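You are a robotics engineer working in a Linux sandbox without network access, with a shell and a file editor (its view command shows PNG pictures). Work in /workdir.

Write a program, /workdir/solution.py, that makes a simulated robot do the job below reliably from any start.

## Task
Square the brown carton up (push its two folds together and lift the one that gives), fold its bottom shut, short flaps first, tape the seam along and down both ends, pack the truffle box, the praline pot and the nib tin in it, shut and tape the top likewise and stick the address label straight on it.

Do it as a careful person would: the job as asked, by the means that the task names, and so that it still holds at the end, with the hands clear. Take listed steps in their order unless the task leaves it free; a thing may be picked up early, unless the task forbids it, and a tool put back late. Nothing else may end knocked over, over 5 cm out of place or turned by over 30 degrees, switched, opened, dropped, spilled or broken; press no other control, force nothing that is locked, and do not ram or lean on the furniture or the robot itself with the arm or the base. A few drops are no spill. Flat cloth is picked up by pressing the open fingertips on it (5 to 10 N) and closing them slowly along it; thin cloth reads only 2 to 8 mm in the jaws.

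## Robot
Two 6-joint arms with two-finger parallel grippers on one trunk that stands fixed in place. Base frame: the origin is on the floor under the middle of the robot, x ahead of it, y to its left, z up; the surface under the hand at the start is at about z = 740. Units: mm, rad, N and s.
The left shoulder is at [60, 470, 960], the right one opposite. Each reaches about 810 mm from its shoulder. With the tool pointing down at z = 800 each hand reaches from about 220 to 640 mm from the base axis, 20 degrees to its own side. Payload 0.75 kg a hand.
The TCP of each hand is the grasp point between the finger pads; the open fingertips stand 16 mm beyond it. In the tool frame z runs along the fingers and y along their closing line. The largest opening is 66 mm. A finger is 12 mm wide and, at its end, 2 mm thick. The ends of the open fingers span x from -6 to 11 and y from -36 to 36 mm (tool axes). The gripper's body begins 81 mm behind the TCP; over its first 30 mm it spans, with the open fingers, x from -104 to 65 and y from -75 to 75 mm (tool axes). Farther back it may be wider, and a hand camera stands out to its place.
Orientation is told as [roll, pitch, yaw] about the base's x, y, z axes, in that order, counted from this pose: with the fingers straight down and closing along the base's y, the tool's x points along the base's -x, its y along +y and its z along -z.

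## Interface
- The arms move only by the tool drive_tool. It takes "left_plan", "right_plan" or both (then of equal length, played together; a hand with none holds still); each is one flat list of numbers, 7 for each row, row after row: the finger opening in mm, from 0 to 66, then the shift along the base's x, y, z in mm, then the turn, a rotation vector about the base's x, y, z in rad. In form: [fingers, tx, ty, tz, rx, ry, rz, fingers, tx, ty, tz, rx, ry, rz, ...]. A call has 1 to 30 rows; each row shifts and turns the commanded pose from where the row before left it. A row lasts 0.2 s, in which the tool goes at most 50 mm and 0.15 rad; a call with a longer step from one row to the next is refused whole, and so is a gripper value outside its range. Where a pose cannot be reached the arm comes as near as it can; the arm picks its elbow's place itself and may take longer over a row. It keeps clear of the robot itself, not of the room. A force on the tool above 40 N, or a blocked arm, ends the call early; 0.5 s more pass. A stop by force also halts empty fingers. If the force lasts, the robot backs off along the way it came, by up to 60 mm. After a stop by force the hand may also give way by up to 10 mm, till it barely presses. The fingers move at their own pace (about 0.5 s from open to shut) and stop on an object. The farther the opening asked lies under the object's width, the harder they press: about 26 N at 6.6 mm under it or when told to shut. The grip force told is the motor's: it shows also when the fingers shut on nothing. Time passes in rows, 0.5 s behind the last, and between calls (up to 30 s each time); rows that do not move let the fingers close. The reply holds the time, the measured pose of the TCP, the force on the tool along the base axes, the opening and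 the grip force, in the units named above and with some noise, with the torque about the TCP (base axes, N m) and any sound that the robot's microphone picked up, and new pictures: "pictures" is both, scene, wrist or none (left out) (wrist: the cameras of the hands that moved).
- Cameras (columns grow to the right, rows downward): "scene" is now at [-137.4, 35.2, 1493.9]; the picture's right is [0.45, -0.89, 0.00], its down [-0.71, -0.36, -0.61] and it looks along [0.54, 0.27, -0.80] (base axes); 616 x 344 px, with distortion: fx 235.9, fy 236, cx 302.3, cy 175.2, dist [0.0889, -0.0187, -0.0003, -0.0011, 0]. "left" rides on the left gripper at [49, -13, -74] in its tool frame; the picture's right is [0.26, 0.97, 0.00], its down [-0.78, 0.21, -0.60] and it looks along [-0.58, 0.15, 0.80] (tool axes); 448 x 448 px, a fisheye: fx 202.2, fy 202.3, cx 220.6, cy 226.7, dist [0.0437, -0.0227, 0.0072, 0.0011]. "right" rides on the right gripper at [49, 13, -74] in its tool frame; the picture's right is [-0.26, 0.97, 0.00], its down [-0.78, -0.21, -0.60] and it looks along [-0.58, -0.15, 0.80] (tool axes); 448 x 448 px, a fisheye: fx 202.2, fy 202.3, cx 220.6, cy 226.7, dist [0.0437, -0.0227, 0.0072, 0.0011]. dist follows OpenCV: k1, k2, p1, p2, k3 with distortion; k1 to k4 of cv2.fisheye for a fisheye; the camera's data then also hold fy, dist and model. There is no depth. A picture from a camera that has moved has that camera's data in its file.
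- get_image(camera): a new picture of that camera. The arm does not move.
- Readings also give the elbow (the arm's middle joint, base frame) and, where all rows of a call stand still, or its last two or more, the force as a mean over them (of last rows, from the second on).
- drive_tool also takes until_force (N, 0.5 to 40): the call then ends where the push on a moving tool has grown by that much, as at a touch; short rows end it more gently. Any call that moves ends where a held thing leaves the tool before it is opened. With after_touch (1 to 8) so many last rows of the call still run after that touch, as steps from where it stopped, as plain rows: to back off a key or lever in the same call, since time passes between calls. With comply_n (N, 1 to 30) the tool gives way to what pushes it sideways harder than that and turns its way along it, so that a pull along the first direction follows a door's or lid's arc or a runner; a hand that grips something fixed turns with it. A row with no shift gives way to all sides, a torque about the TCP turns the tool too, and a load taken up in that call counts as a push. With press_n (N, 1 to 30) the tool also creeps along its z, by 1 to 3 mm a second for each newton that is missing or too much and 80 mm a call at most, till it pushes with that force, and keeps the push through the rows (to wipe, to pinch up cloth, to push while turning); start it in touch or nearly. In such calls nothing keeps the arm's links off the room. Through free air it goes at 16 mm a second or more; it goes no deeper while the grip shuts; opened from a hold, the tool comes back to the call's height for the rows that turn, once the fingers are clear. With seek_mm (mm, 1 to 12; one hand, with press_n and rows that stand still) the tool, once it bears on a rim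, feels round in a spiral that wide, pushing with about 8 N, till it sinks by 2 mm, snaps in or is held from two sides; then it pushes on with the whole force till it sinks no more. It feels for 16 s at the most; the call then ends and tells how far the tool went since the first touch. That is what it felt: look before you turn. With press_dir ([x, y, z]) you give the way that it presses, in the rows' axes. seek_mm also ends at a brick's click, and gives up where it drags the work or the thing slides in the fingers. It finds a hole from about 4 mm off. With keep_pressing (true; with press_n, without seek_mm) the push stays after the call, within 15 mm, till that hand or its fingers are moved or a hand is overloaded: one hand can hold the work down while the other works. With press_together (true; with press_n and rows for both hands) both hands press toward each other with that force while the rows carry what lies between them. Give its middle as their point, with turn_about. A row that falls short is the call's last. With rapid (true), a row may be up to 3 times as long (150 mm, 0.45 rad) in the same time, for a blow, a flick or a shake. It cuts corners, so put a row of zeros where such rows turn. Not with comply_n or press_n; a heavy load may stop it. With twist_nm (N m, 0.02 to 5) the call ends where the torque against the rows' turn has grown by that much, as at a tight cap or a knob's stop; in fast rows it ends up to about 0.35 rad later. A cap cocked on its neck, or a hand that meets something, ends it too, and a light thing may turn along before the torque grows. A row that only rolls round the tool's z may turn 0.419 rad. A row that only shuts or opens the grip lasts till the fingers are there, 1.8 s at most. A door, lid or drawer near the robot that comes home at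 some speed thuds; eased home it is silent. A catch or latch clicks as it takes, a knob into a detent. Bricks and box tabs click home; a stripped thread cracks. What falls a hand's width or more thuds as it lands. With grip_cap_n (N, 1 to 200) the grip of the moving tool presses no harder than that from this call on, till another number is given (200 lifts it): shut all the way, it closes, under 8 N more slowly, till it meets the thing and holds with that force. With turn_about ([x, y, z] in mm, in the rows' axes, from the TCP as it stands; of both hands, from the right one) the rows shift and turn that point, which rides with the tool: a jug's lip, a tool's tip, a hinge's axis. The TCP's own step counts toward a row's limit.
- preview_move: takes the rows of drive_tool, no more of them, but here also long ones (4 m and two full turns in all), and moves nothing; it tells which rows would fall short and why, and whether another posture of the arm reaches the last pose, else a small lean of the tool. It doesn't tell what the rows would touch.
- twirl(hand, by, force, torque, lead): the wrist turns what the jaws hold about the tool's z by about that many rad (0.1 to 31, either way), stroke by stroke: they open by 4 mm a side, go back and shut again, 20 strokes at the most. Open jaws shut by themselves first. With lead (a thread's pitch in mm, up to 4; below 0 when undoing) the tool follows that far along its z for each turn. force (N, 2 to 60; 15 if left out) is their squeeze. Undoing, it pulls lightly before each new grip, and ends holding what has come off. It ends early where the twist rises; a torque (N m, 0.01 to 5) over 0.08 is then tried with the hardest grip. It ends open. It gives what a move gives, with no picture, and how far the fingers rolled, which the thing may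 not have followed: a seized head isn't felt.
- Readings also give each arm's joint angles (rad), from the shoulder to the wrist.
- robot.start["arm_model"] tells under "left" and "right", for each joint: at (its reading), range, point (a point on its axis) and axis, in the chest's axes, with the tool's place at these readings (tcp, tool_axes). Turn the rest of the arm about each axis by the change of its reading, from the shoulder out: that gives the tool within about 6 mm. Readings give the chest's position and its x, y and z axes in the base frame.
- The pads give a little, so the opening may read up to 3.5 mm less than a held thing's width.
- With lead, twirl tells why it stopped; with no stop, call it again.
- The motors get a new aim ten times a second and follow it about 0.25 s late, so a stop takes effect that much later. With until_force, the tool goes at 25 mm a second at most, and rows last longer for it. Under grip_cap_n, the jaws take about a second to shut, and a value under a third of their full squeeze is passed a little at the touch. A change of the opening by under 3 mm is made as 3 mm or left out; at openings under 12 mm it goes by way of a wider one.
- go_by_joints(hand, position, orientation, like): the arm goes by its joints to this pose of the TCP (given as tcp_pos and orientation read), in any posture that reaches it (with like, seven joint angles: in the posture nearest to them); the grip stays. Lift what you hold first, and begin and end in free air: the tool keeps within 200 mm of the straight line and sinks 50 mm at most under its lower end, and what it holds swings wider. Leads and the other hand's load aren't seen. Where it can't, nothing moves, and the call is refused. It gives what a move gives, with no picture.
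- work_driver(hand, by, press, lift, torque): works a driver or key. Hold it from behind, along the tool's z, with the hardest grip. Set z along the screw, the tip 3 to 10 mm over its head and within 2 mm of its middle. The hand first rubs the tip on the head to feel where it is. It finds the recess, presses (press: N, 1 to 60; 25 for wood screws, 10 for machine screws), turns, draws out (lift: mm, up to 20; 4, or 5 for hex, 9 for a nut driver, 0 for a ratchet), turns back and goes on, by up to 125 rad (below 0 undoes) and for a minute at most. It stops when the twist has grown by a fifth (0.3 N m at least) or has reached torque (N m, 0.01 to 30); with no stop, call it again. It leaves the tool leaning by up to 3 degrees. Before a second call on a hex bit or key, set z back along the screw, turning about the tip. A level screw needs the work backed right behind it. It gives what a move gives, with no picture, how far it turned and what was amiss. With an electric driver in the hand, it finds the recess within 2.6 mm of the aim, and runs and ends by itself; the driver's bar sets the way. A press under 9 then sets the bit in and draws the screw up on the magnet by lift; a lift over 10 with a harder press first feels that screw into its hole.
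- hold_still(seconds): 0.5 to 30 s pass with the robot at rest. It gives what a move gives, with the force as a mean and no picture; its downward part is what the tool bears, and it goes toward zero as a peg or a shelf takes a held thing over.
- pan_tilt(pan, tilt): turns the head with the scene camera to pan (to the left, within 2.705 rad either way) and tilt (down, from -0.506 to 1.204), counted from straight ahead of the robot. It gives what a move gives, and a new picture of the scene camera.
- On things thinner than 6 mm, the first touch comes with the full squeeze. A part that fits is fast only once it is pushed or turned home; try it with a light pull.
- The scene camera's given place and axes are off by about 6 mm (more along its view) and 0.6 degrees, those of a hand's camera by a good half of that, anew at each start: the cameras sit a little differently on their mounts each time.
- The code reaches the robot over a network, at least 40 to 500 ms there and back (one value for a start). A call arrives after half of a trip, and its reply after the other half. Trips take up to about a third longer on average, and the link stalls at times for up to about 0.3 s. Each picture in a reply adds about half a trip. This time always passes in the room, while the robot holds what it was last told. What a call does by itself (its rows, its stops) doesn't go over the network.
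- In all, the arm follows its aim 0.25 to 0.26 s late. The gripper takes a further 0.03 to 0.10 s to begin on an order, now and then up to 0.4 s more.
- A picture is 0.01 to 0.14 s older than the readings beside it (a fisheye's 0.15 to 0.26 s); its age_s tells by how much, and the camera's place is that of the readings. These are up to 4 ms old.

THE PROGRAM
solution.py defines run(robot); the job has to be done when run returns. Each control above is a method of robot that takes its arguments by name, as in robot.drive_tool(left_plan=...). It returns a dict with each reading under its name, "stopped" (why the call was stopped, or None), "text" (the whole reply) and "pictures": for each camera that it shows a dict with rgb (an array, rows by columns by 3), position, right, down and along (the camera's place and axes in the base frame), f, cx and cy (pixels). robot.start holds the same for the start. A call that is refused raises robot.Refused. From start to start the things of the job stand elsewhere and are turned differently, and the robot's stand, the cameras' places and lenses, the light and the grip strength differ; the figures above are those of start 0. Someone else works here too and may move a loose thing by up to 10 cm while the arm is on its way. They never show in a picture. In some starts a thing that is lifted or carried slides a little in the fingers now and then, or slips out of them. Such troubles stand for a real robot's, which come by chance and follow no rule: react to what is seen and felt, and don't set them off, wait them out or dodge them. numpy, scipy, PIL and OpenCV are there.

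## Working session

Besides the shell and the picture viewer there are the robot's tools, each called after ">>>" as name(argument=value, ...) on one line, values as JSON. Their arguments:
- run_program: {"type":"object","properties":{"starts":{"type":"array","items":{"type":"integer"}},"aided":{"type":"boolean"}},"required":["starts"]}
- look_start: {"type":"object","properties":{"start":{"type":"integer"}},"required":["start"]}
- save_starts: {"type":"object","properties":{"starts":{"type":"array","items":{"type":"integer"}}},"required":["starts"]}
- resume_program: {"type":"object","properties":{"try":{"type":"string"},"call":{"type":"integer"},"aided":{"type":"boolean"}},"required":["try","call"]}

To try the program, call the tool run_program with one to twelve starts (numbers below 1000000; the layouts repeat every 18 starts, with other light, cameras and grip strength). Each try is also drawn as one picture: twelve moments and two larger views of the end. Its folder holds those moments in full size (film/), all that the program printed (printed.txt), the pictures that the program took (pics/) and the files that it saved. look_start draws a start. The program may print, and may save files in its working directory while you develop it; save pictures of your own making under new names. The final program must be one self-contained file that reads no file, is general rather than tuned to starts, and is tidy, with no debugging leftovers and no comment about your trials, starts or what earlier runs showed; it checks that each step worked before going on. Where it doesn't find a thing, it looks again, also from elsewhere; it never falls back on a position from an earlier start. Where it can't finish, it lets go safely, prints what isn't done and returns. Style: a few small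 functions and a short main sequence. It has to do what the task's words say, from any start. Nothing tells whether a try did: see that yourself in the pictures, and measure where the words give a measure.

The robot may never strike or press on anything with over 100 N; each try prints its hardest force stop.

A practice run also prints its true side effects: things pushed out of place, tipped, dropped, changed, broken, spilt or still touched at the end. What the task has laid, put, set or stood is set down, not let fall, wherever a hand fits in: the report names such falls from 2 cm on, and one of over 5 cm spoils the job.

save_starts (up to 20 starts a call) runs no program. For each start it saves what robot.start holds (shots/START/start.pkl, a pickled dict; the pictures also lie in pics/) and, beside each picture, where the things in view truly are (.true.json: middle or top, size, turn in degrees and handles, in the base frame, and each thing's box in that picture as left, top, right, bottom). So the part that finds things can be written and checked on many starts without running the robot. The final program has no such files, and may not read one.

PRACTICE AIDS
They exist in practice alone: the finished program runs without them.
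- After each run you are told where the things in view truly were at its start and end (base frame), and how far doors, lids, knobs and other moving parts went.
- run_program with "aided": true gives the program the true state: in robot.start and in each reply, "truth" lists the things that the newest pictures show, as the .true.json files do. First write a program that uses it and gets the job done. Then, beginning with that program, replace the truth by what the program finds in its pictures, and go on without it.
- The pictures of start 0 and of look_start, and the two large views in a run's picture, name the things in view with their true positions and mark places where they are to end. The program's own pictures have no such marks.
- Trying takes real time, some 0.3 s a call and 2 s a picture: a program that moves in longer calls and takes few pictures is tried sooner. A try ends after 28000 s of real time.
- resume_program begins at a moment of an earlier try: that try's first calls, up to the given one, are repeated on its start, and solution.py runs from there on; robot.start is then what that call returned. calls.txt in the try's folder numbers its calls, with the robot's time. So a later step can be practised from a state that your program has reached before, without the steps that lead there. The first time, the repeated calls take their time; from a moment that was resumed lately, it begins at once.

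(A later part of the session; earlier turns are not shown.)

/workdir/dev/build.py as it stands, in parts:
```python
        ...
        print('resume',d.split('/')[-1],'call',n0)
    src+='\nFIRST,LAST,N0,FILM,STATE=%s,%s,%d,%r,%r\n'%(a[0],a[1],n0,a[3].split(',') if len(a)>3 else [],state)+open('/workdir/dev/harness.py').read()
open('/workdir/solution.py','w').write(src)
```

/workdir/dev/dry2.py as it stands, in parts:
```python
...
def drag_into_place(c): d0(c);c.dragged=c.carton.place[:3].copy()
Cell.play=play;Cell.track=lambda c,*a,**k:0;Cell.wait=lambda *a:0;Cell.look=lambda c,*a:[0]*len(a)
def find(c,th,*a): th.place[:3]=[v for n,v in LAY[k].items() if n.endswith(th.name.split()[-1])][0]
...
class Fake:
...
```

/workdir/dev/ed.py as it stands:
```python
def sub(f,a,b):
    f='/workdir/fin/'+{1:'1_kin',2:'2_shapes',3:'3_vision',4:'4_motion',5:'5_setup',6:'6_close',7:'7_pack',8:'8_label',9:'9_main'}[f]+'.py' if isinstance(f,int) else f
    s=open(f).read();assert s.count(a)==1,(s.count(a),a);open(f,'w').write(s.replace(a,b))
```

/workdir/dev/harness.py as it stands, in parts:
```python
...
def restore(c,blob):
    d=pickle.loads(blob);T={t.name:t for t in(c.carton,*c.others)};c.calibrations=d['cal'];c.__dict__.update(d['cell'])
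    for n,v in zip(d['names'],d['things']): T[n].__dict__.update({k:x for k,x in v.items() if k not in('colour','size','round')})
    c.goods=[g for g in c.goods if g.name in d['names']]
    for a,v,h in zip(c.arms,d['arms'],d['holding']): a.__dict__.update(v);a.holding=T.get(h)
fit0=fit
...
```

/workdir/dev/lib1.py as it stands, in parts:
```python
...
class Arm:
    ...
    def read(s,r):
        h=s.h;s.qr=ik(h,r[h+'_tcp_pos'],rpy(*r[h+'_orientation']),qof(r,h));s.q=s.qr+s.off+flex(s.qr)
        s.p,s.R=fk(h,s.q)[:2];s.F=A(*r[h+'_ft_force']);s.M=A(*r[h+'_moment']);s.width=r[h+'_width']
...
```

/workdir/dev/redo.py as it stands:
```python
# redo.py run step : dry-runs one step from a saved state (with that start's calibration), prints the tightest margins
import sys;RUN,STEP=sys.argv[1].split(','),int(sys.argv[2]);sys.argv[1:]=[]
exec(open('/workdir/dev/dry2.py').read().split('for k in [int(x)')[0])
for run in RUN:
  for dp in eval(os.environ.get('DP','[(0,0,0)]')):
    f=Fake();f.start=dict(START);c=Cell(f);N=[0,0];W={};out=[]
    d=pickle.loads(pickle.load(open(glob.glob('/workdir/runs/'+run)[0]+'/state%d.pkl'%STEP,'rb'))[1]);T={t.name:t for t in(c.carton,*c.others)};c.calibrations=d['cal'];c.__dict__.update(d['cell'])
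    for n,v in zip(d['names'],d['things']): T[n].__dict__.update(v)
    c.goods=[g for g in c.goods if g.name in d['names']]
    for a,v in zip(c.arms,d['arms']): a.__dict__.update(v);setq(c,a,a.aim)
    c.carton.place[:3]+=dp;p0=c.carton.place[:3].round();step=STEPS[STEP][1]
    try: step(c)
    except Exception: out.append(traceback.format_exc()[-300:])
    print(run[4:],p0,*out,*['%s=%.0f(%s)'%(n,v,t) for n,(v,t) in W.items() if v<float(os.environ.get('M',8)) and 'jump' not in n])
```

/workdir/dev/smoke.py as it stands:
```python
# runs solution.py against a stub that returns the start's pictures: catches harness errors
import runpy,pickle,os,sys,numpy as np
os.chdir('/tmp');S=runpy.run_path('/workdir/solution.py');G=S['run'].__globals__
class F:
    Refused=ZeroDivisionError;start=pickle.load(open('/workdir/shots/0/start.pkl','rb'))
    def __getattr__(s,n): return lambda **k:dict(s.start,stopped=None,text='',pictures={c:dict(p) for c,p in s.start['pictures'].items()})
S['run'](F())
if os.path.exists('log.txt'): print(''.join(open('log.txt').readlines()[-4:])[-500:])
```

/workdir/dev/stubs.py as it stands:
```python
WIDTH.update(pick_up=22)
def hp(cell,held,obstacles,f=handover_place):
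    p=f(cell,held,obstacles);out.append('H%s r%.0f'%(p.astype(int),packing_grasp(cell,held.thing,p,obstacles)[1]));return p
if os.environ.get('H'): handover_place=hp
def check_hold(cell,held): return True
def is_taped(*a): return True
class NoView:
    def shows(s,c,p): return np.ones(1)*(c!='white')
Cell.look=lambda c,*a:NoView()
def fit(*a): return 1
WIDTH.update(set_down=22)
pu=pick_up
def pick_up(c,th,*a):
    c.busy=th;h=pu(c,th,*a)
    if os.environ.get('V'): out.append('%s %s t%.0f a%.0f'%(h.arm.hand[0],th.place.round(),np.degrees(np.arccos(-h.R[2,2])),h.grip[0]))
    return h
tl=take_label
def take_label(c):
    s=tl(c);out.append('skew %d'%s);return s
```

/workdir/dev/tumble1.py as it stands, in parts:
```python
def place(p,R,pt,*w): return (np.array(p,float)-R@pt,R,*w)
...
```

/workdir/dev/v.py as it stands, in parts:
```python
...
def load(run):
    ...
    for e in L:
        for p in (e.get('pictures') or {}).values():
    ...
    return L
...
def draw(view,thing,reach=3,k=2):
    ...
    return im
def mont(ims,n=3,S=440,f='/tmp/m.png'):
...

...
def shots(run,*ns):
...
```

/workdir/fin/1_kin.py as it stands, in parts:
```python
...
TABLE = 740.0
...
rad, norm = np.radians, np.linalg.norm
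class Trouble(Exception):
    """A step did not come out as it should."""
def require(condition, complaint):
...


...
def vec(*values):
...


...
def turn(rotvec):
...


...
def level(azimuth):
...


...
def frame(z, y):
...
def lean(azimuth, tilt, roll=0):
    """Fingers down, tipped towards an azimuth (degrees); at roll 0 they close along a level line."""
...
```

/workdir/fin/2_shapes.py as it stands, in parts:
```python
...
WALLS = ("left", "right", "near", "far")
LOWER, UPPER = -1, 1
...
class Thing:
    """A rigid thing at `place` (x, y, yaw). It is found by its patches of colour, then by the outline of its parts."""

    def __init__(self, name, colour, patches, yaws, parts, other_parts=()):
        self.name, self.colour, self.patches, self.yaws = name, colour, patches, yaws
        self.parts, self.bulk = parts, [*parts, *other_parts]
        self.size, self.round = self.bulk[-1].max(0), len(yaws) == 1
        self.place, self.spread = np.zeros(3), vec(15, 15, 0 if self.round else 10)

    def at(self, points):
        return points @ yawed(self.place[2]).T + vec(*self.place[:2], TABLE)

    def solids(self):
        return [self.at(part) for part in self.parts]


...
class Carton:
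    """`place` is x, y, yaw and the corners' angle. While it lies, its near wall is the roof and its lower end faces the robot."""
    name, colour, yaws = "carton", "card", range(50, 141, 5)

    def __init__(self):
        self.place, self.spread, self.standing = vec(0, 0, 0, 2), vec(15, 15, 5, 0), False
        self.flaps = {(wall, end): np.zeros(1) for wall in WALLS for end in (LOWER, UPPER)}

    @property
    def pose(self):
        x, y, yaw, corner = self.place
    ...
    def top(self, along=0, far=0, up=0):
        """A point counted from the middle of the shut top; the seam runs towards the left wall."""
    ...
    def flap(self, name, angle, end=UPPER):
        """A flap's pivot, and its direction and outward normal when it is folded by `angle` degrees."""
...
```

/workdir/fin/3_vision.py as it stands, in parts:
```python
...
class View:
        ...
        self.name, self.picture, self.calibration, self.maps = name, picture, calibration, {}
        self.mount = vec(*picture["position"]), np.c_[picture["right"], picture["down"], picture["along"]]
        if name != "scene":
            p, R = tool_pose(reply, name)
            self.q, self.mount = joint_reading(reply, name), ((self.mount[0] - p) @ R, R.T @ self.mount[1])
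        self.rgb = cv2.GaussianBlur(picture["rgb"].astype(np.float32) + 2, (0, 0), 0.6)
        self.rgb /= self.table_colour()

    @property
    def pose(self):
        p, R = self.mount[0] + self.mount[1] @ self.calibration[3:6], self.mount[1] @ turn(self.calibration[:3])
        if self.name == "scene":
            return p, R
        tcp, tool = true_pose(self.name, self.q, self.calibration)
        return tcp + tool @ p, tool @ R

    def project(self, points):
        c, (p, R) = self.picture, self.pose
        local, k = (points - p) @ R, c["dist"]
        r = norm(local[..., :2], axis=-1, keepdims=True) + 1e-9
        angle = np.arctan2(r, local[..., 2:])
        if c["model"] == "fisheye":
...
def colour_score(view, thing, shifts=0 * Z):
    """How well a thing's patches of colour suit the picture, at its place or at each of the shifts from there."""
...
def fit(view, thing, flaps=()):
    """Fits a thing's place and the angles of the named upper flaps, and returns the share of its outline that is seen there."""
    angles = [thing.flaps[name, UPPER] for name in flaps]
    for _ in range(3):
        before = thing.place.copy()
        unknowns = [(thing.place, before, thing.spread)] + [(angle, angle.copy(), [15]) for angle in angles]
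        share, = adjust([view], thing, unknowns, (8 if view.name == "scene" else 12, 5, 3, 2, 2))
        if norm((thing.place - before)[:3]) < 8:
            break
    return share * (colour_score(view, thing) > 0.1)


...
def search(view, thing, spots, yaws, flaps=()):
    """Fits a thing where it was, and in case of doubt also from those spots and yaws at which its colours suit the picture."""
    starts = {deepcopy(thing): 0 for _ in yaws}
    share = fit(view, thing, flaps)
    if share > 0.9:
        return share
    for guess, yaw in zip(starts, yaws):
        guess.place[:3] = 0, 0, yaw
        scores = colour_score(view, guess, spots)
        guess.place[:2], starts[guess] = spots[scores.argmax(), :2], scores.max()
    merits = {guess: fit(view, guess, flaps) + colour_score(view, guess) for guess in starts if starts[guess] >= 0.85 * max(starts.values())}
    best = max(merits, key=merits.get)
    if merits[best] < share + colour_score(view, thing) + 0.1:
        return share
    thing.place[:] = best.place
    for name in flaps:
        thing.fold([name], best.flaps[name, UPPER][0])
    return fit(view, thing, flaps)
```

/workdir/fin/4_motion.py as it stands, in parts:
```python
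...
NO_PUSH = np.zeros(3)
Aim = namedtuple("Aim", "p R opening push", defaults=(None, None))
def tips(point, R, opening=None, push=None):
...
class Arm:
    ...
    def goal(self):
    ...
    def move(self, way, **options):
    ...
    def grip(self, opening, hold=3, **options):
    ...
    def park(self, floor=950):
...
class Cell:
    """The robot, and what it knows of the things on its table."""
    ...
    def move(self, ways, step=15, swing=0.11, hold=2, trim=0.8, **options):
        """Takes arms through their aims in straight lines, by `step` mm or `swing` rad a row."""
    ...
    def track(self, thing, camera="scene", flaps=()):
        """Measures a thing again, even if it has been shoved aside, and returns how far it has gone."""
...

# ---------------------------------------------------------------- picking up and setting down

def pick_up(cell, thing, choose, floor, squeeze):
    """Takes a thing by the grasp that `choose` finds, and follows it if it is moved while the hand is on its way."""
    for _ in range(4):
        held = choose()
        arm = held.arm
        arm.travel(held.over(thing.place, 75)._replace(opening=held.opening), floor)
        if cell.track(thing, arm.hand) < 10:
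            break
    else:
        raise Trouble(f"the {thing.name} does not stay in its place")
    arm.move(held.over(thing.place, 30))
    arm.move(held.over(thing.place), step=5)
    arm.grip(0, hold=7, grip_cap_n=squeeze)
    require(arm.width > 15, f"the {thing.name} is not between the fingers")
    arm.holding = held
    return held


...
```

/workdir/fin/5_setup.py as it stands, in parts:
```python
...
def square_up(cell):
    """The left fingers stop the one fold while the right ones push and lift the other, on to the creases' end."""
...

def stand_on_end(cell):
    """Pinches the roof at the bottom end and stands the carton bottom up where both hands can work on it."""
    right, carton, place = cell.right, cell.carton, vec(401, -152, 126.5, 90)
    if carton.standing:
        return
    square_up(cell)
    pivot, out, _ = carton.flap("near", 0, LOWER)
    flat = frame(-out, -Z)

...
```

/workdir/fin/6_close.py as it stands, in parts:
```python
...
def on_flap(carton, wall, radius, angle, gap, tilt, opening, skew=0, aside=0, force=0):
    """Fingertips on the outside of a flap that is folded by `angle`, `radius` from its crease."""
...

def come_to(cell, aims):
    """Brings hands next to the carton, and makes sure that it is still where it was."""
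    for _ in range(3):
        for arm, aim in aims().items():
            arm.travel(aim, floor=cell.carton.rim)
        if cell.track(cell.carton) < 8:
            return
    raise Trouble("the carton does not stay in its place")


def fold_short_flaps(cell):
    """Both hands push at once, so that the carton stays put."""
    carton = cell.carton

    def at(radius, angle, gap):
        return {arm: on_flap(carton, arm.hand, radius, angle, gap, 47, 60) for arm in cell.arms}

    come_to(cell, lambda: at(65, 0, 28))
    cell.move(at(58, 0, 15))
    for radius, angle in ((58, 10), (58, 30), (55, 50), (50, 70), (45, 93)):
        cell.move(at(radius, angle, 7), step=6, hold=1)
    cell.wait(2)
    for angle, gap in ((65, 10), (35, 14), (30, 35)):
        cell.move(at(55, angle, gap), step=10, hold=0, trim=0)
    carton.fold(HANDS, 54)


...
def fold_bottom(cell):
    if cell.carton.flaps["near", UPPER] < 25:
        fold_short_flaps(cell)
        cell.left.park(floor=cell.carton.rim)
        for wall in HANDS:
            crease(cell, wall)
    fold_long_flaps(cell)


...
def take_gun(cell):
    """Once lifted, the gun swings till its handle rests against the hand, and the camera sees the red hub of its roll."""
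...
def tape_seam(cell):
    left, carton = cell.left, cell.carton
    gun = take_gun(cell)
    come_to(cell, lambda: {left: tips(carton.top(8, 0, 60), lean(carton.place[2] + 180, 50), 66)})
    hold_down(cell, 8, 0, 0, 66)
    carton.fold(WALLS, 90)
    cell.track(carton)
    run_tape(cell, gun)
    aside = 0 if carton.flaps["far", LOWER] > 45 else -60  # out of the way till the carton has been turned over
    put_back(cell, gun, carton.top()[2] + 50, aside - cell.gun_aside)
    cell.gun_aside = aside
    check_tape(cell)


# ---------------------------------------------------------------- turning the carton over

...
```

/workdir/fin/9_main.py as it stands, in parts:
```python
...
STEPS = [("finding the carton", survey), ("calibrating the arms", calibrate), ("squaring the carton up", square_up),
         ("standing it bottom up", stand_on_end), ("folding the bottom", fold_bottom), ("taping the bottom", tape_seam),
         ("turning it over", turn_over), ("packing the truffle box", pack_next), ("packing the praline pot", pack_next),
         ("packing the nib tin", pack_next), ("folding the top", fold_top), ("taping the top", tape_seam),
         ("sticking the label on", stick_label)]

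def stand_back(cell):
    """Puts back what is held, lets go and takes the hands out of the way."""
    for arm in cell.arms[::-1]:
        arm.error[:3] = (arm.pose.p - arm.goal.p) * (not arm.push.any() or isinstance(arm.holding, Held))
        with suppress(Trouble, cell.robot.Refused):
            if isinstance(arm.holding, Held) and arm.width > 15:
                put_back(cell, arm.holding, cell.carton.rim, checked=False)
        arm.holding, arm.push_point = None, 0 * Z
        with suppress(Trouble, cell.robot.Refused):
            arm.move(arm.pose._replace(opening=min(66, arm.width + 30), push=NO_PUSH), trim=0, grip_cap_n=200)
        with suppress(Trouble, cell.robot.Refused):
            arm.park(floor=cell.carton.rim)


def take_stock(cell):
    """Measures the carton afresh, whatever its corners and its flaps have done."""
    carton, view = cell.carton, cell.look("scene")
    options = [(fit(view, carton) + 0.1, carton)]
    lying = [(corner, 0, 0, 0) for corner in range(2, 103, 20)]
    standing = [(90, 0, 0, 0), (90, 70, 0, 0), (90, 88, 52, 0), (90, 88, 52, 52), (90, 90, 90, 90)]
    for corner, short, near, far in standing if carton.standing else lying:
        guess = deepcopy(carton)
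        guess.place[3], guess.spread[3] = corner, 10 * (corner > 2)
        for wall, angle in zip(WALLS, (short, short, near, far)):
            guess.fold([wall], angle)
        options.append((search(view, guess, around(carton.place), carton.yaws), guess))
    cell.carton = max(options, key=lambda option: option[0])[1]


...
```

```bash
cd /workdir; grep -E "fit . nib" runs/079_start12/log.txt | tail -5 | cut -c1-90; cat > /tmp/t.py <<'E'
exec(open('/workdir/dev/v.py').read())
ims=[]
for c,v in shots('079_start5',115,128):
    u=(v.project(c.carton.pose[0]+Z*50)*3).astype(int);im=cv2.resize(v.picture['rgb'][:,:,::-1],None,fx=3,fy=3,interpolation=cv2.INTER_CUBIC);ims.append(im[u[1]-200:u[1]+200,u[0]-200:u[0]+200])
for c,v in shots('079_start12',381):
    T=c.goods[0];fit(v,T);u=(v.project(T.at(Z*36))*2).astype(int);ims.append(draw(v,T,2,2)[u[1]-200:u[1]+200,u[0]-200:u[0]+200])
mont(ims,3,400)
L=load('079_start12')
for e in L:
    if e.get('n') in (381,388,389,390,391,392) and e.get('truth'): print(e['n'],[(t['centre'],t.get('tilt')) for t in e['truth'] if t['name']=='nib tin'])
E
python3 /tmp/t.py
```

```text
  392 fit s nib tin [313,65,0] q 0 err [-57.4  45.7   0. ] z776
  392 fit s nib tin [377,17,0] q 102 err [ 6.6 -2.5  0. ] z776
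  394 fit l nib tin [375,15,0] q 100 err [ 4.5 -4.   0. ] z776
  409 fit s nib tin [328,42,0] q 85 err [ 5.3 -2.4  0. ] z776
  411 fit r nib tin [327,41,0] q 69 err [ 3.7 -2.6  0. ] z776Traceback (most recent call last):
  File "/tmp/t.py", line 7, in <module>
    mont(ims,3,400)
    ~~~~^^^^^^^^^^^
  File "<string>", line 23, in mont
cv2.error: OpenCV(4.12.0) /io/opencv/modules/imgproc/src/resize.cpp:4208: error: (-215:Assertion failed) !ssize.empty() in function 'resize'
```

View /tmp/m.png

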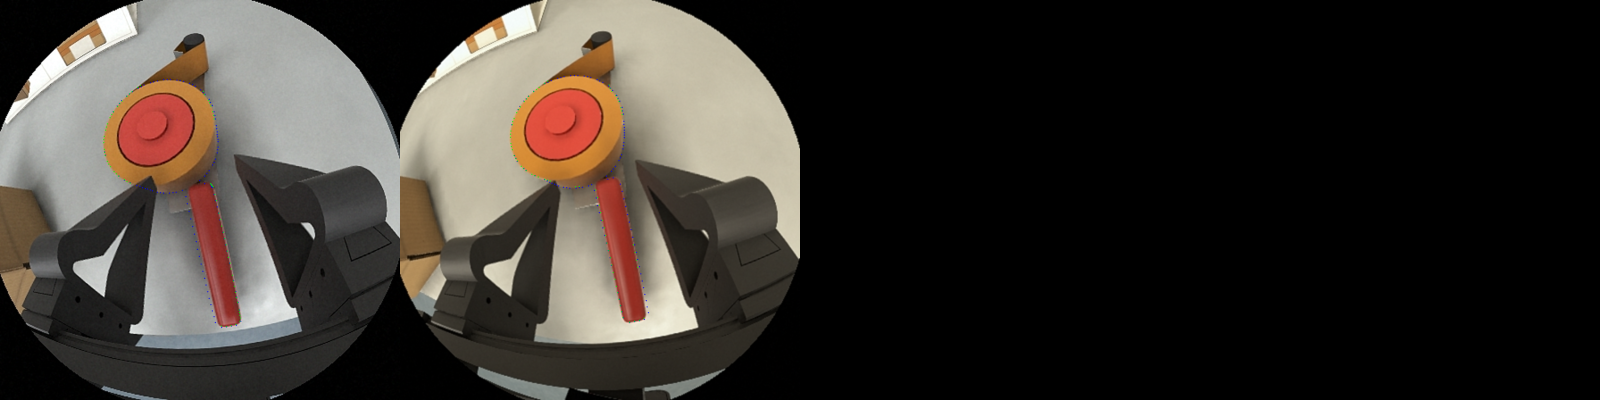

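```bash
cd /workdir; cat >> dev/v.py <<'E'
def crop(im,u,r=200):
    u=np.clip(np.int32(u),r,np.array(im.shape[1::-1])-r);return im[u[1]-r:u[1]+r,u[0]-r:u[0]+r]
E
cat > /tmp/t.py <<'E'
exec(open('/workdir/dev/v.py').read())
ims=[]
for c,v in shots('079_start5',115,128):
    ims.append(crop(cv2.resize(v.picture['rgb'][:,:,::-1],None,fx=3,fy=3,interpolation=cv2.INTER_CUBIC),v.project(c.carton.pose[0]+Z*50)*3))
for c,v in shots('079_start12',381):
    T=c.goods[0];fit(v,T);ims.append(crop(draw(v,T,2,2),v.project(T.at(Z*36))*2))
mont(ims,3,400)
L=load('079_start12')
for e in L:
    if e.get('n') in (379,381,388,389,390,391,392) and e.get('truth'): print(e['n'],[(t['centre'],t.get('tilt')) for t in e['truth'] if t['name']=='nib tin'])
E
python3 /tmp/t.py
```

```text
379 [([346.0, 84.0, 776.0], 0)]
381 [([350.0, 74.0, 776.0], 0)]
388 [([370.0, 19.0, 776.0], 0)]
389 [([370.0, 19.0, 776.0], 0)]
390 [([370.0, 19.0, 776.0], 0)]
391 [([370.0, 19.0, 776.0], 0)]
392 [([370.0, 19.0, 776.0], 0)]
```

View /tmp/m.png

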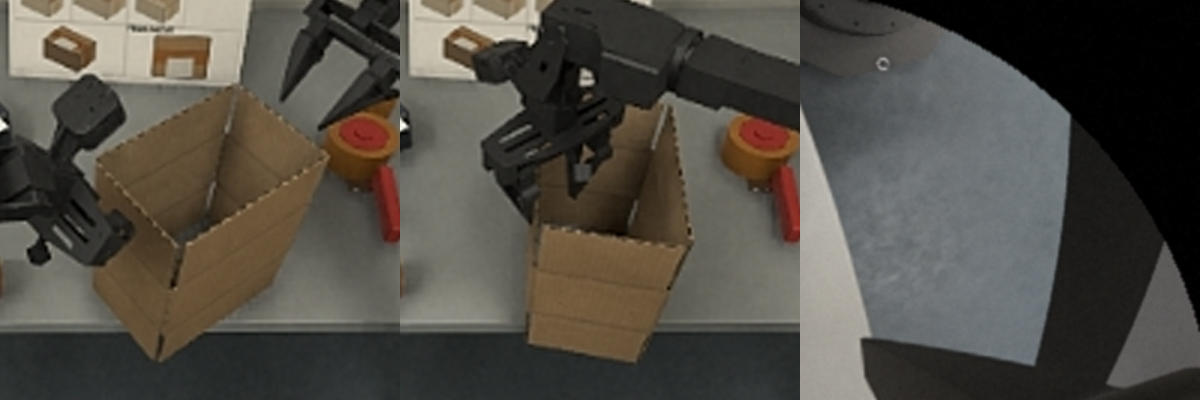

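```bash
cd /workdir; python3 - <<'E'
exec(open('/workdir/dev/ed.py').read())
sub(6,'''    """Both hands push at once, so that the carton stays put."""
    carton = cell.carton

    def at(radius, angle, gap):
        return {arm: on_flap(carton, arm.hand, radius, angle, gap, 47, 60) for arm in cell.arms}

    come_to(cell, lambda: at(65, 0, 28))
    cell.move(at(58, 0, 15))
    for radius, angle in ((58, 10), (58, 30), (55, 50), (50, 70), (45, 93)):
        cell.move(at(radius, angle, 7), step=6, hold=1)
''','''    """Both hands push at once, with the fingertips square enough to the flaps to keep the carton from giving way sideways."""
    carton = cell.carton

    def at(radius, angle, gap, tilt=47):
        return {arm: on_flap(carton, arm.hand, radius, angle, gap, tilt, 60) for arm in cell.arms}

    come_to(cell, lambda: at(65, 0, 28, 70))
    cell.move(at(60, 0, 15, 70))
    for radius, angle, tilt in ((60, 10, 70), (59, 30, 58), (56, 50, 47), (50, 70, 47), (45, 93, 47)):
        cell.move(at(radius, angle, 7, tilt), step=6, swing=0.07, hold=1)
''')
E
cat > dev/map.py <<'E'
# map.py run step : tightest margin of a step over carton poses (ideal calibration unless CAL=1)
import sys;RUN,STEP=sys.argv[1],int(sys.argv[2]);sys.argv[1:]=[]
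exec(open('/workdir/dev/dry2.py').read().split('for k in [int(x)')[0])
for yaw in eval(os.environ.get('YAW','(121,126,131)')):
  for x in eval(os.environ.get('XS','(385,400,415)')):
    o='%d x%d:'%(yaw,x)
    for y in eval(os.environ.get('YS','(-180,-165,-150,-135)')):
        f=Fake();f.start=dict(START);c=Cell(f);N=[0,0];W={};out=[]
        d=pickle.loads(pickle.load(open(glob.glob('/workdir/runs/'+RUN)[0]+'/state%d.pkl'%STEP,'rb'))[1]);T={t.name:t for t in(c.carton,*c.others)};c.__dict__.update(d['cell'])
        for n,v in zip(d['names'],d['things']): T[n].__dict__.update(v)
        c.goods=[g for g in c.goods if g.name in d['names']];c.carton.place[:3]=x,y,yaw;step=STEPS[STEP][1]
        try: step(c)
        except Exception: o+=' EXC';continue
        v,n,t=min((v,n,t) for n,(v,t) in W.items() if n[1:] in('lim','reach') and 'set_down' not in t and 'pick_up' not in t);o+=' %3.0f %-8s'%(v,n+t[-2:]*(n[1:]=='lim'))
    print(o)
E
(python3 dev/map.py 079_start12 4 > /tmp/m4 &  python3 dev/map.py 079_start12 5 > /tmp/m5; wait); python3 dev/map.py 079_start12 6 > /tmp/m6; for i in 4 5 6; do echo "step $i  y=-180 -165 -150 -135"; cat /tmp/m$i; done
```

```text
step 4  y=-180 -165 -150 -135
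121 x385:  -4 Llimq3    -2 Lreach     8 Lreach     5 Llimq6  
121 x400:  -4 Llimq3    -4 Llimq3    -4 Llimq3   -42 Llimq6  
121 x415: -72 Llimq6   -85 Llimq6   -17 Llimq6   -19 Llimq6  
126 x385:   8 Lreach    18 Lreach    28 Lreach    31 Rlimq5  
126 x400:  -2 Lreach     8 Lreach    17 Lreach    27 Lreach  
126 x415:  -4 Llimq3    -4 Llimq3     6 Lreach    16 Lreach  
131 x385:  15 Rlimq5    17 Rlimq5    19 Rlimq5    21 Rlimq5  
131 x400:  12 Rlimq5    14 Rlimq5    16 Rlimq5    18 Rlimq5  
131 x415:   6 Lreach    10 Rlimq5    12 Rlimq5    14 Rlimq5  
step 5  y=-180 -165 -150 -135
121 x385:  11 Rreach    -4 Rlimq3    -4 Rlimq3    -4 Rlimq3  
121 x400:  10 Rreach    -4 Rlimq3    -4 Rlimq3    -4 Rlimq3  
121 x415:   5 Lreach    -4 Rlimq3    -4 Rlimq3    -4 Rlimq3  
126 x385:  26 Lreach    22 Rreach     8 Rreach    -4 Rlimq3  
126 x400:  20 Lreach    22 Rreach     8 Rreach    -4 Rlimq3  
126 x415:  14 Lreach    21 Rreach     7 Rreach    -4 Rlimq3  
131 x385:  22 Lreach    29 Rreach    32 Rreach    21 Rreach  
131 x400:  12 Rreach    15 Rreach    18 Rreach    20 Rreach  
131 x415:  -2 Rreach     1 Rreach     4 Rreach     6 Rreach  
step 6  y=-180 -165 -150 -135
121 x385:  14 Rlimq2    14 Rlimq2    14 Rlimq2    14 Rlimq2  
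121 x400:  14 Rlimq2    14 Rlimq2    14 Llimq4    12 Llimq4  
121 x415:  14 Rlimq2    13 Llimq4    10 Llimq4     7 Llimq4  
126 x385:  14 Rlimq2    14 Rlimq2    14 Rlimq2    14 Rlimq2  
126 x400:  13 Rlimq2    13 Rlimq2    12 Rlimq2    12 Rlimq2  
126 x415:   7 Rlimq2     7 Rlimq2     6 Rlimq2     6 Rlimq2  
131 x385:   9 Rlimq2     9 Rlimq2     8 Rlimq2     8 Rlimq2  
131 x400:   3 Rlimq2     2 Rlimq2     2 Rlimq2     1 Rlimq2  
131 x415:  -6 Rlimq2    -7 Rlimq2    -8 Rlimq2    -9 Rlimq2  
```

```bash
cd /workdir; export YAW='(119,124,129)' XS='(378,392,406)' YS='(-195,-180,-165,-150)'; (python3 dev/map.py 079_start12 10 > /tmp/m4 &  python3 dev/map.py 079_start12 11 > /tmp/m5; wait); for i in 4 5; do echo "top $i  y=-195 -180 -165 -150"; cat /tmp/m$i; done; for f in runs/07[6-9]*/log.txt; do awk '/== step/{s=$3; first=1} /fit s carton/{ if(first && (s==4||s==5||s==6||s==7||s==10||s==11||s==12)){printf "%s:%s ",s,$5; first=0}} END{print ""}' $f | sed 's/,[0-9]*\]/]/g' ; done | grep " 11:" | cut -c1-200
```

```text
top 4  y=-195 -180 -165 -150
119 x378:  17 Llimq6    13 Llimq6    10 Llimq6     7 Llimq6  
119 x392:  14 Llimq6    10 Llimq6     6 Llimq6     3 Llimq6  
119 x406:   6 Lreach     6 Llimq6     3 Llimq6    -0 Llimq6  
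124 x378:  25 Rlimq3    28 Rlimq3    29 Llimq6    25 Llimq6  
124 x392:  28 Rlimq5    30 Rlimq5    26 Llimq6    22 Llimq6  
124 x406:  25 Rlimq5    27 Rlimq5    23 Llimq6    19 Llimq6  
129 x378:  22 Rlimq5    24 Rlimq5    25 Rlimq5    27 Rlimq5  
129 x392:  18 Rlimq5    20 Rlimq5    22 Rlimq5    24 Rlimq5  
129 x406:  14 Rlimq5    16 Rlimq5    18 Rlimq5    19 Rlimq2  
top 5  y=-195 -180 -165 -150
119 x378:  21 Llimq2    22 Rreach     8 Rreach    -4 Rlimq3  
119 x392:  15 Llimq2    21 Rreach     7 Rreach    -4 Rlimq3  
119 x406:   6 Lreach    16 Llimq2     5 Rreach    -4 Rlimq3  
124 x378:  25 Llimq2    31 Llimq2    34 Rreach    19 Rreach  
124 x392:  22 Llimq2    28 Llimq2    33 Rreach    19 Rreach  
124 x406:  19 Llimq2    26 Llimq2    30 Llimq2    18 Rreach  
129 x378:  23 Llimq2    29 Llimq2    35 Llimq2    40 Llimq2  
129 x392:  20 Llimq2    27 Llimq2    32 Llimq2    38 Llimq2  
129 x406:  17 Lreach    24 Llimq2    30 Llimq2    35 Llimq2  
4:[407,-146,127] 5:[407,-144,126] 6:[406,-142,126] 7:[393,-164,123] 10:[392,-163,123] 11:[384,-153,121] 12:[384,-153,121] 
4:[409,-146,127] 5:[408,-153,125] 5:[408,-151,125] 6:[408,-150,125] 7:[390,-164,124] 10:[390,-164,124] 11:[392,-164,124] 11:[392,-164,124] 12:[392,-164,124] 
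4:[408,-148,127] 5:[410,-152,127] 6:[408,-152,127] 7:[393,-162,124] 10:[393,-162,124] 11:[392,-159,123] 12:[392,-159,123] 
4:[403,-149,127] 5:[405,-137,127] 6:[405,-135,127] 7:[392,-163,125] 10:[393,-162,125] 11:[387,-152,124] 12:[388,-152,123] 
4:[404,-152,127] 5:[405,-152,129] 6:[404,-149,129] 7:[392,-163,124] 10:[392,-163,123] 11:[390,-161,122] 12:[391,-161,122] 
4:[401,-150,126] 5:[404,-151,126] 6:[405,-149,126] 7:[391,-165,123] 10:[392,-165,123] 11:[393,-164,123] 12:[394,-164,124] 
4:[402,-151,126] 5:[406,-154,127] 6:[407,-153,127] 7:[392,-164,123] 10:[392,-164,123] 11:[394,-163,124] 12:[396,-164,123] 
4:[401,-150,126] 5:[405,-154,127] 6:[403,-154,127] 7:[393,-165,125] 10:[393,-163,124] 11:[397,-168,124] 12:[398,-168,124] 
```

```bash
cd /workdir; python3 - <<'E'
exec(open('/workdir/dev/ed.py').read())
# standing on end, with re-placing
s=open('fin/5_setup.py').read()
a=s.index('def stand_on_end(')
s=s[:a]+'''WORK_PLACE = vec(391, -161, 127.5, 90)


def is_astray(cell):
    """Whether the upturned carton has left the small region in which both hands can work on it."""
    cell.track(cell.carton)
    return norm((cell.carton.place - WORK_PLACE)[:3] * (1, 1, 3)) > 18


def stand_on_end(cell):
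    """Pinches the long wall that lies on top, or the same wall of a carton that stands astray, and stands the carton bottom up."""
    right, carton = cell.right, cell.carton

    def at(back, height, pitch):
        pivot, out, _ = carton.flap("near", 0, LOWER)
        return Aim(pivot + out * back + Z * height, turn(np.cross(out, Z) * rad(pitch)) @ frame(-out, -Z))

    def over(place, height):
        far = level(place[2] - 90)
        return Aim(vec(*place[:2], TABLE + 177 + height) + far * 77, frame(-Z, -far))

    if not carton.standing:
        square_up(cell)
        come_to(cell, lambda: {right: at(100, 110, 30)._replace(opening=60)})
        right.move(at(104, 24, 14), step=20)
        right.move([at(50, 14, 5), at(5, 0, 0)], step=10)
        way = [at(5, 80, 15), at(-25, 130, 50), over(WORK_PLACE, 40)]
    elif is_astray(cell):
        come_to(cell, lambda: {right: over(carton.place, 110)._replace(opening=44)})
        right.move(over(carton.place, 0), step=10)
        way = [over(carton.place, 20), over(WORK_PLACE, 20)]
    else:
        return
    right.grip(0)
    require(1 < right.width < 8, "the carton's wall is not between the fingers")
    right.holding = carton
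    right.move(way, swing=0.08, trim=0)
    right.move(over(WORK_PLACE, 15), step=10)
    right.move(over(WORK_PLACE, 0), step=4, trim=0)
    right.holding = None
    carton.place[:], carton.standing = WORK_PLACE, True
    right.grip(40)
    right.park(floor=carton.rim)
    cell.track(carton)


'''
open('fin/5_setup.py','w').write(s)
s=open('fin/6_close.py').read()
a=s.index('def come_to(');b=s.index('def fold_short_flaps(');ct=s[a:b];s=s[:a]+s[b:]
a=s.index('# ---------------------------------------------------------------- turning the carton over')
s=s[:a]+'''# ---------------------------------------------------------------- carrying the carton between both hands

def between_hands(cell, p, yaw, tilt=82, roll=0, gap=0, force=9):
    """The left fingertips are a pivot on one end wall; the right ones press on the other and can roll the carton round."""
    t = level(yaw)
    spin, pivot = turn(-t * rad(roll)), lean(yaw + 184, 77, -55)
    driver = spin @ lean(yaw, tilt if roll < 90 else 180 - tilt, 180)
    return {cell.left: tips(p + t * (114 + gap) - spin @ Z * 11, pivot, 0, -t * force),
            cell.right: tips(p - t * (114 + gap + 6 * np.cos(rad(tilt))) - driver @ X * 2, driver, 50, t * force)}


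def carry(cell, *stops, step=4, swing=0.03, trim=0, hold=1):
    poses = [between_hands(cell, *stop) for stop in stops]
    cell.move({arm: [pose[arm] for pose in poses] for arm in cell.arms}, step=step, swing=swing, trim=trim, hold=hold)


def clamp(cell, depth):
    """Presses on both end walls, `depth` under the top, and lifts the carton a little."""
    carton = cell.carton
    come_to(cell, lambda: between_hands(cell, carton.top(up=35 - depth), carton.place[2], gap=32, force=0))
    for gap, force in ((20, 0), (6, 0), (0, 0), (0, 4.5), (0, 9)):
        carry(cell, (carton.top(up=gap * 0.7 - depth), carton.place[2], 82, 0, gap, force), step=3 + gap / 4, trim=0.8 * (gap > 0), hold=2)
    carry(cell, (carton.top(up=15 - depth), carton.place[2]), hold=0)


def unclamp(cell, place, height, roll):
    end = vec(*place[:2], TABLE + height)
    carry(cell, (end + Z * 20, place[2], 82, roll), (end, place[2], 82, roll))
    for force in (4.5, 0):
        carry(cell, (end, place[2], 82, roll, 0, force), hold=2)
    carry(cell, (end + Z * 10, place[2], 80, roll, 20, 0), step=6, swing=0.08)
    carry(cell, (end + Z * 150, place[2], 65, roll, 45, 0), step=20, swing=0.08)
    cell.carton.place[:] = place
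    for arm in cell.arms:
        arm.park()


def centre(cell):
    """Brings the upturned carton back to its work place if it has wandered."""
    if cell.carton.flaps["far", LOWER] < 45 and is_astray(cell):
        clamp(cell, 30)
        unclamp(cell, WORK_PLACE, 145, 0)
        cell.track(cell.carton)


def turn_over(cell):
    carton, high = cell.carton, vec(390, -155, 895)
    if carton.flaps["far", LOWER] > 45:
        return
    centre(cell)
    clamp(cell, 75)
    carry(cell, (high, 122, 90))
    carry(cell, *[(high, 122, 90, roll) for roll in range(20, 181, 20)], swing=0.12)
    for wall in WALLS:
        carton.flaps[wall, LOWER][0], carton.flaps[wall, UPPER][0] = 90, 0
    unclamp(cell, vec(390, -173, 125, 90), 76, 180)
    cell.track(carton)


'''
open('fin/6_close.py','w').write(s)
sub(4,'''# ---------------------------------------------------------------- picking up and setting down

''','''# ---------------------------------------------------------------- picking up and setting down

'''+ct)
sub(6,'''    if cell.carton.flaps["near", UPPER] < 25:
        fold_short_flaps(cell)
''','''    if cell.carton.flaps["near", UPPER] < 25:
        stand_on_end(cell)
        fold_short_flaps(cell)
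''')
sub(6,'''    left, carton = cell.left, cell.carton
    gun = take_gun(cell)
''','''    left, carton = cell.left, cell.carton
    centre(cell)
    gun = take_gun(cell)
''')
sub(4,'''        if cell.track(thing, arm.hand) < 10:
            break
    else:
        raise Trouble(f"the {thing.name} does not stay in its place")
    arm.move(held.over(thing.place, 30))
''','''        if cell.track(thing, arm.hand) < 10:
            arm.move(held.over(thing.place, 45))
            if cell.track(thing, arm.hand) < 10:
                break
    else:
        raise Trouble(f"the {thing.name} does not stay in its place")
    arm.move(held.over(thing.place, 28))
''')
sub(2,'''    """A rigid thing at `place` (x, y, yaw). It is found by its patches of colour, then by the outline of its parts."""

''','''    """A rigid thing at `place` (x, y, yaw). It is found by its patches of colour, then by the outline of its parts."""
    plausible = True

''')
sub(2,'''    @property
    def rim(self):''','''    @property
    def plausible(self):
        return not self.standing or abs(self.place[3] - 90) < 16

    @property
    def rim(self):''')
sub(3,'return share * (colour_score(view, thing) > 0.1)','return share * (thing.plausible and colour_score(view, thing) > 0.1)')
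sub(3,'''    starts = {deepcopy(thing): 0 for _ in yaws}
''','''    starts = dict.fromkeys(deepcopy(thing) for _ in yaws)
''')
sub(2,'name, colour, yaws = "carton", "card", range(50, 141, 5)','name, colour = "carton", "card"')
sub(2,'''    @property
    def plausible(self):''','''    @property
    def yaws(self):
        return range(60, 200, 5) if self.standing else range(50, 141, 5)

    @property
    def plausible(self):''')
s=open('fin/9_main.py').read()
a=s.index('def stand_back(');b=s.index('def take_stock(')
s=s[:a]+'''def manages(cell, action, *arguments, **options):
    with suppress(Trouble, cell.robot.Refused):
        action(*arguments, **options)
        return True
    return False


def stand_back(cell):
    """Takes the free hands out of the way and puts back what is held. Returns whether both hands are empty."""
    for arm in sorted(cell.arms[::-1], key=lambda arm: arm.holding is not None):
        loaded = isinstance(arm.holding, Held) and arm.width > 15
        arm.error[:3] = (arm.pose.p - arm.goal.p) * (loaded or not arm.push.any())
        if loaded and not any(manages(cell, put_back, cell, arm.holding, cell.carton.rim + 40 * tries, checked=False) or not arm.holding
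                              for tries in range(3)):
            return False
        arm.holding, arm.push_point = None, 0 * Z
        manages(cell, arm.move, arm.pose._replace(opening=min(66, arm.width + 30), push=NO_PUSH), trim=0, grip_cap_n=200)
        manages(cell, arm.park, floor=cell.carton.rim)
    return True


'''+s[b:]
s=s.replace('''            stand_back(cell)
    return False''','''            if not stand_back(cell):
                break
    return False''')
open('fin/9_main.py','w').write(s)
E
cat > /tmp/d.sh <<'E'
cd /workdir; (timeout 280 python3 dev/dry2.py 0 2 5 9 > /tmp/a & OFF=1 timeout 280 python3 dev/dry2.py 1 4 11 15 >/tmp/b; wait); cat /tmp/a /tmp/b | sed -E 's/[LR]jump=[-0-9]*\([a-z_:0-9]*\)//g' | cut -c1-330
E
bash /tmp/d.sh; sed -i 's/^Cell.play=play;/is_astray=lambda c:norm((c.carton.place-WORK_PLACE)[:3]*(1,1,3))>18\nCell.play=play;/' dev/dry2.py; for s in 4 5; do DP='[(30,30,0),(-30,30,10),(40,-30,-10),(0,0,45),(-20,0,-25)]' M=6 python3 dev/redo.py 079_start12 $s | tr '\n' ' ' | sed 's/ start/\nstart/g' | cut -c1-200;echo; done
```

```text
0   Rq5=6(set_down:239)  Lq5=8(fold_short_flaps:28)  skew 5 
2   Rq5=6(set_down:239)  Lq5=8(fold_short_flaps:28)  skew 5 
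5   Rq5=6(set_down:239)  Lq5=8(fold_short_flaps:28)  skew -20 
9  Rlim=8(pick_up:210q4)  Rq5=6(set_down:239)  Lq5=8(fold_short_flaps:28)  skew 5 
1 Llim=3(square_up:116q2) Lreach=6(square_up:116)   Rq5=5(set_down:239)  Lq5=5(fold_short_flaps:28)  skew 10 
4   Rq5=-2(set_down:239)  Lq5=5(fold_short_flaps:28)  skew -45 Lcarton=1(take_label:30) 
11   Rq5=7(set_down:239)  Lq5=7(fold_short_flaps:28)  skew 5 
15   Llabel=6(pick_up:210) Rq5=4(set_down:239)  Lq5=7(fold_short_flaps:28)  skew 5 
start12 [ 431. -121.  126.] Rlim=-4(stand_on_end:159q3) Rreach=1(stand_on_end:159)
start12 [ 371. -121.  136.] Rlim=-4(stand_on_end:159q3) Rreach=1(stand_on_end:159)
start12 [ 441. -181.  116.] Rlim=-4(stand_on_end:159q3) Rreach=1(stand_on_end:159)
start12 [ 401. -151.  171.]
start12 [ 381. -151.  101.] 

start12 [ 436. -125.  127.] Rlim=-2(clamp:254q2)
start12 [ 376. -125.  137.] Rlim=3(clamp:254q5)
start12 [ 446. -185.  117.] Llim=-100(unclamp:266q4) Rgun=2(clamp:256)
start12 [ 406. -155.  172.] Llim=-72(unclamp:265q6) Rlim=-44(clamp:254q5) Rreach=1(clamp:256)
start12 [ 386. -155.  102.] Llim=-100(unclamp:266q4) 
```

```bash
cd /workdir; cat dev/build.py; python3 - <<'E'
exec(open('/workdir/dev/ed.py').read())
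s=open('fin/5_setup.py').read()
a=s.index('def is_astray(');b=s.index('def stand_on_end(');s=s[:a]+s[b:];open('fin/5_setup.py','w').write(s)
sub(5,'WORK_PLACE = vec(391, -161, 127.5, 90)','WORK_PLACE = vec(391, -161, 127.5, 90)  # only close to here can both hands reach all over the upturned carton')
sub(5,'''or the same wall of a carton that stands astray, and stands''','''or the same wall of a carton that has swung round, and stands''')
sub(5,'''    elif is_astray(cell):
        come_to(cell, lambda: {right: over(carton.place, 110)._replace(opening=44)})''','''    elif abs(carton.place[2] - WORK_PLACE[2]) > 10:
        come_to(cell, lambda: {right: over(carton.place, 98)._replace(opening=44)})''')
sub(6,'''    if cell.carton.flaps["far", LOWER] < 45 and is_astray(cell):
''','''    if cell.carton.flaps["far", LOWER] < 45 and norm((cell.carton.place - WORK_PLACE)[:3] * (1, 1, 3)) > 18:
''')
sub(6,'''        stand_on_end(cell)
        fold_short''','''        stand_on_end(cell)
        centre(cell)
        fold_short''')
sub(6,'vec(390, -173, 125, 90)','vec(390, -168, 125, 90)')
sub(6,'''at(65, 0, 28, 70))
    cell.move(at(60, 0, 15, 70))
    for radius, angle, tilt in ((60, 10, 70), (59, 30, 58),''','''at(65, 0, 28, 67))
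    cell.move(at(60, 0, 15, 67))
    for radius, angle, tilt in ((60, 10, 67), (59, 30, 57),''')
sub('dev/dry2.py','is_astray=lambda c:norm((c.carton.place-WORK_PLACE)[:3]*(1,1,3))>18\n','')
sub('dev/harness.py',"    for a,v,h in zip(c.arms,d['arms'],d['holding']): a.__dict__.update(v);a.holding=T.get(h)","    for a,v,h in zip(c.arms,d['arms'],d['holding']): a.__dict__.update(v if norm(v['aim']-a.q)<.1 else {'calibration':v['calibration']});a.holding=T.get(h)")
E
for s in 4 6; do DP='[(10,15,0),(-25,10,5),(15,-25,-5),(-10,-10,45)]' M=6 python3 dev/redo.py 079_start12 $s | tr '\n' ' ' | sed 's/ start/\nstart/g' | cut -c1-200;echo; done;  python3 dev/build.py 5 6 079_start15 carry; python3 dev/smoke.py | tail -1
```

```text
# build.py final | build.py FIRST LAST [run] [film,tags] : writes solution.py
import sys,glob,pickle,base64,zlib
src=''.join(open(f).read() for f in sorted(glob.glob('/workdir/fin/[0-9]*.py')))
a=sys.argv[1:]
if a[0]!='final':
    n0,state=0,''
    if len(a)>2 and a[2]!='-':
        d=sorted(glob.glob('/workdir/runs/'+a[2]+'*'))[-1];n0,blob=pickle.load(open(d+'/state%s.pkl'%a[0],'rb'));state=base64.b64encode(zlib.compress(blob)).decode()
        print('resume',d.split('/')[-1],'call',n0)
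    src+='\nFIRST,LAST,N0,FILM,STATE=%s,%s,%d,%r,%r\n'%(a[0],a[1],n0,a[3].split(',') if len(a)>3 else [],state)+open('/workdir/dev/harness.py').read()
open('/workdir/solution.py','w').write(src)
start12 [ 411. -136.  126.]
start12 [ 376. -141.  131.]
start12 [ 416. -176.  121.] Rgun=5(clamp:257)
start12 [ 391. -161.  171.] 

start12 [ 416. -137.  127.]
start12 [ 381. -142.  132.]
start12 [ 421. -177.  122.]
start12 [ 396. -162.  172.] Llim=-72(unclamp:266q6) Lreach=0(clamp:257) Rlim=-44(clamp:255q5) Rreach=1(clamp:257) 

resume 079_start15 call 165
```

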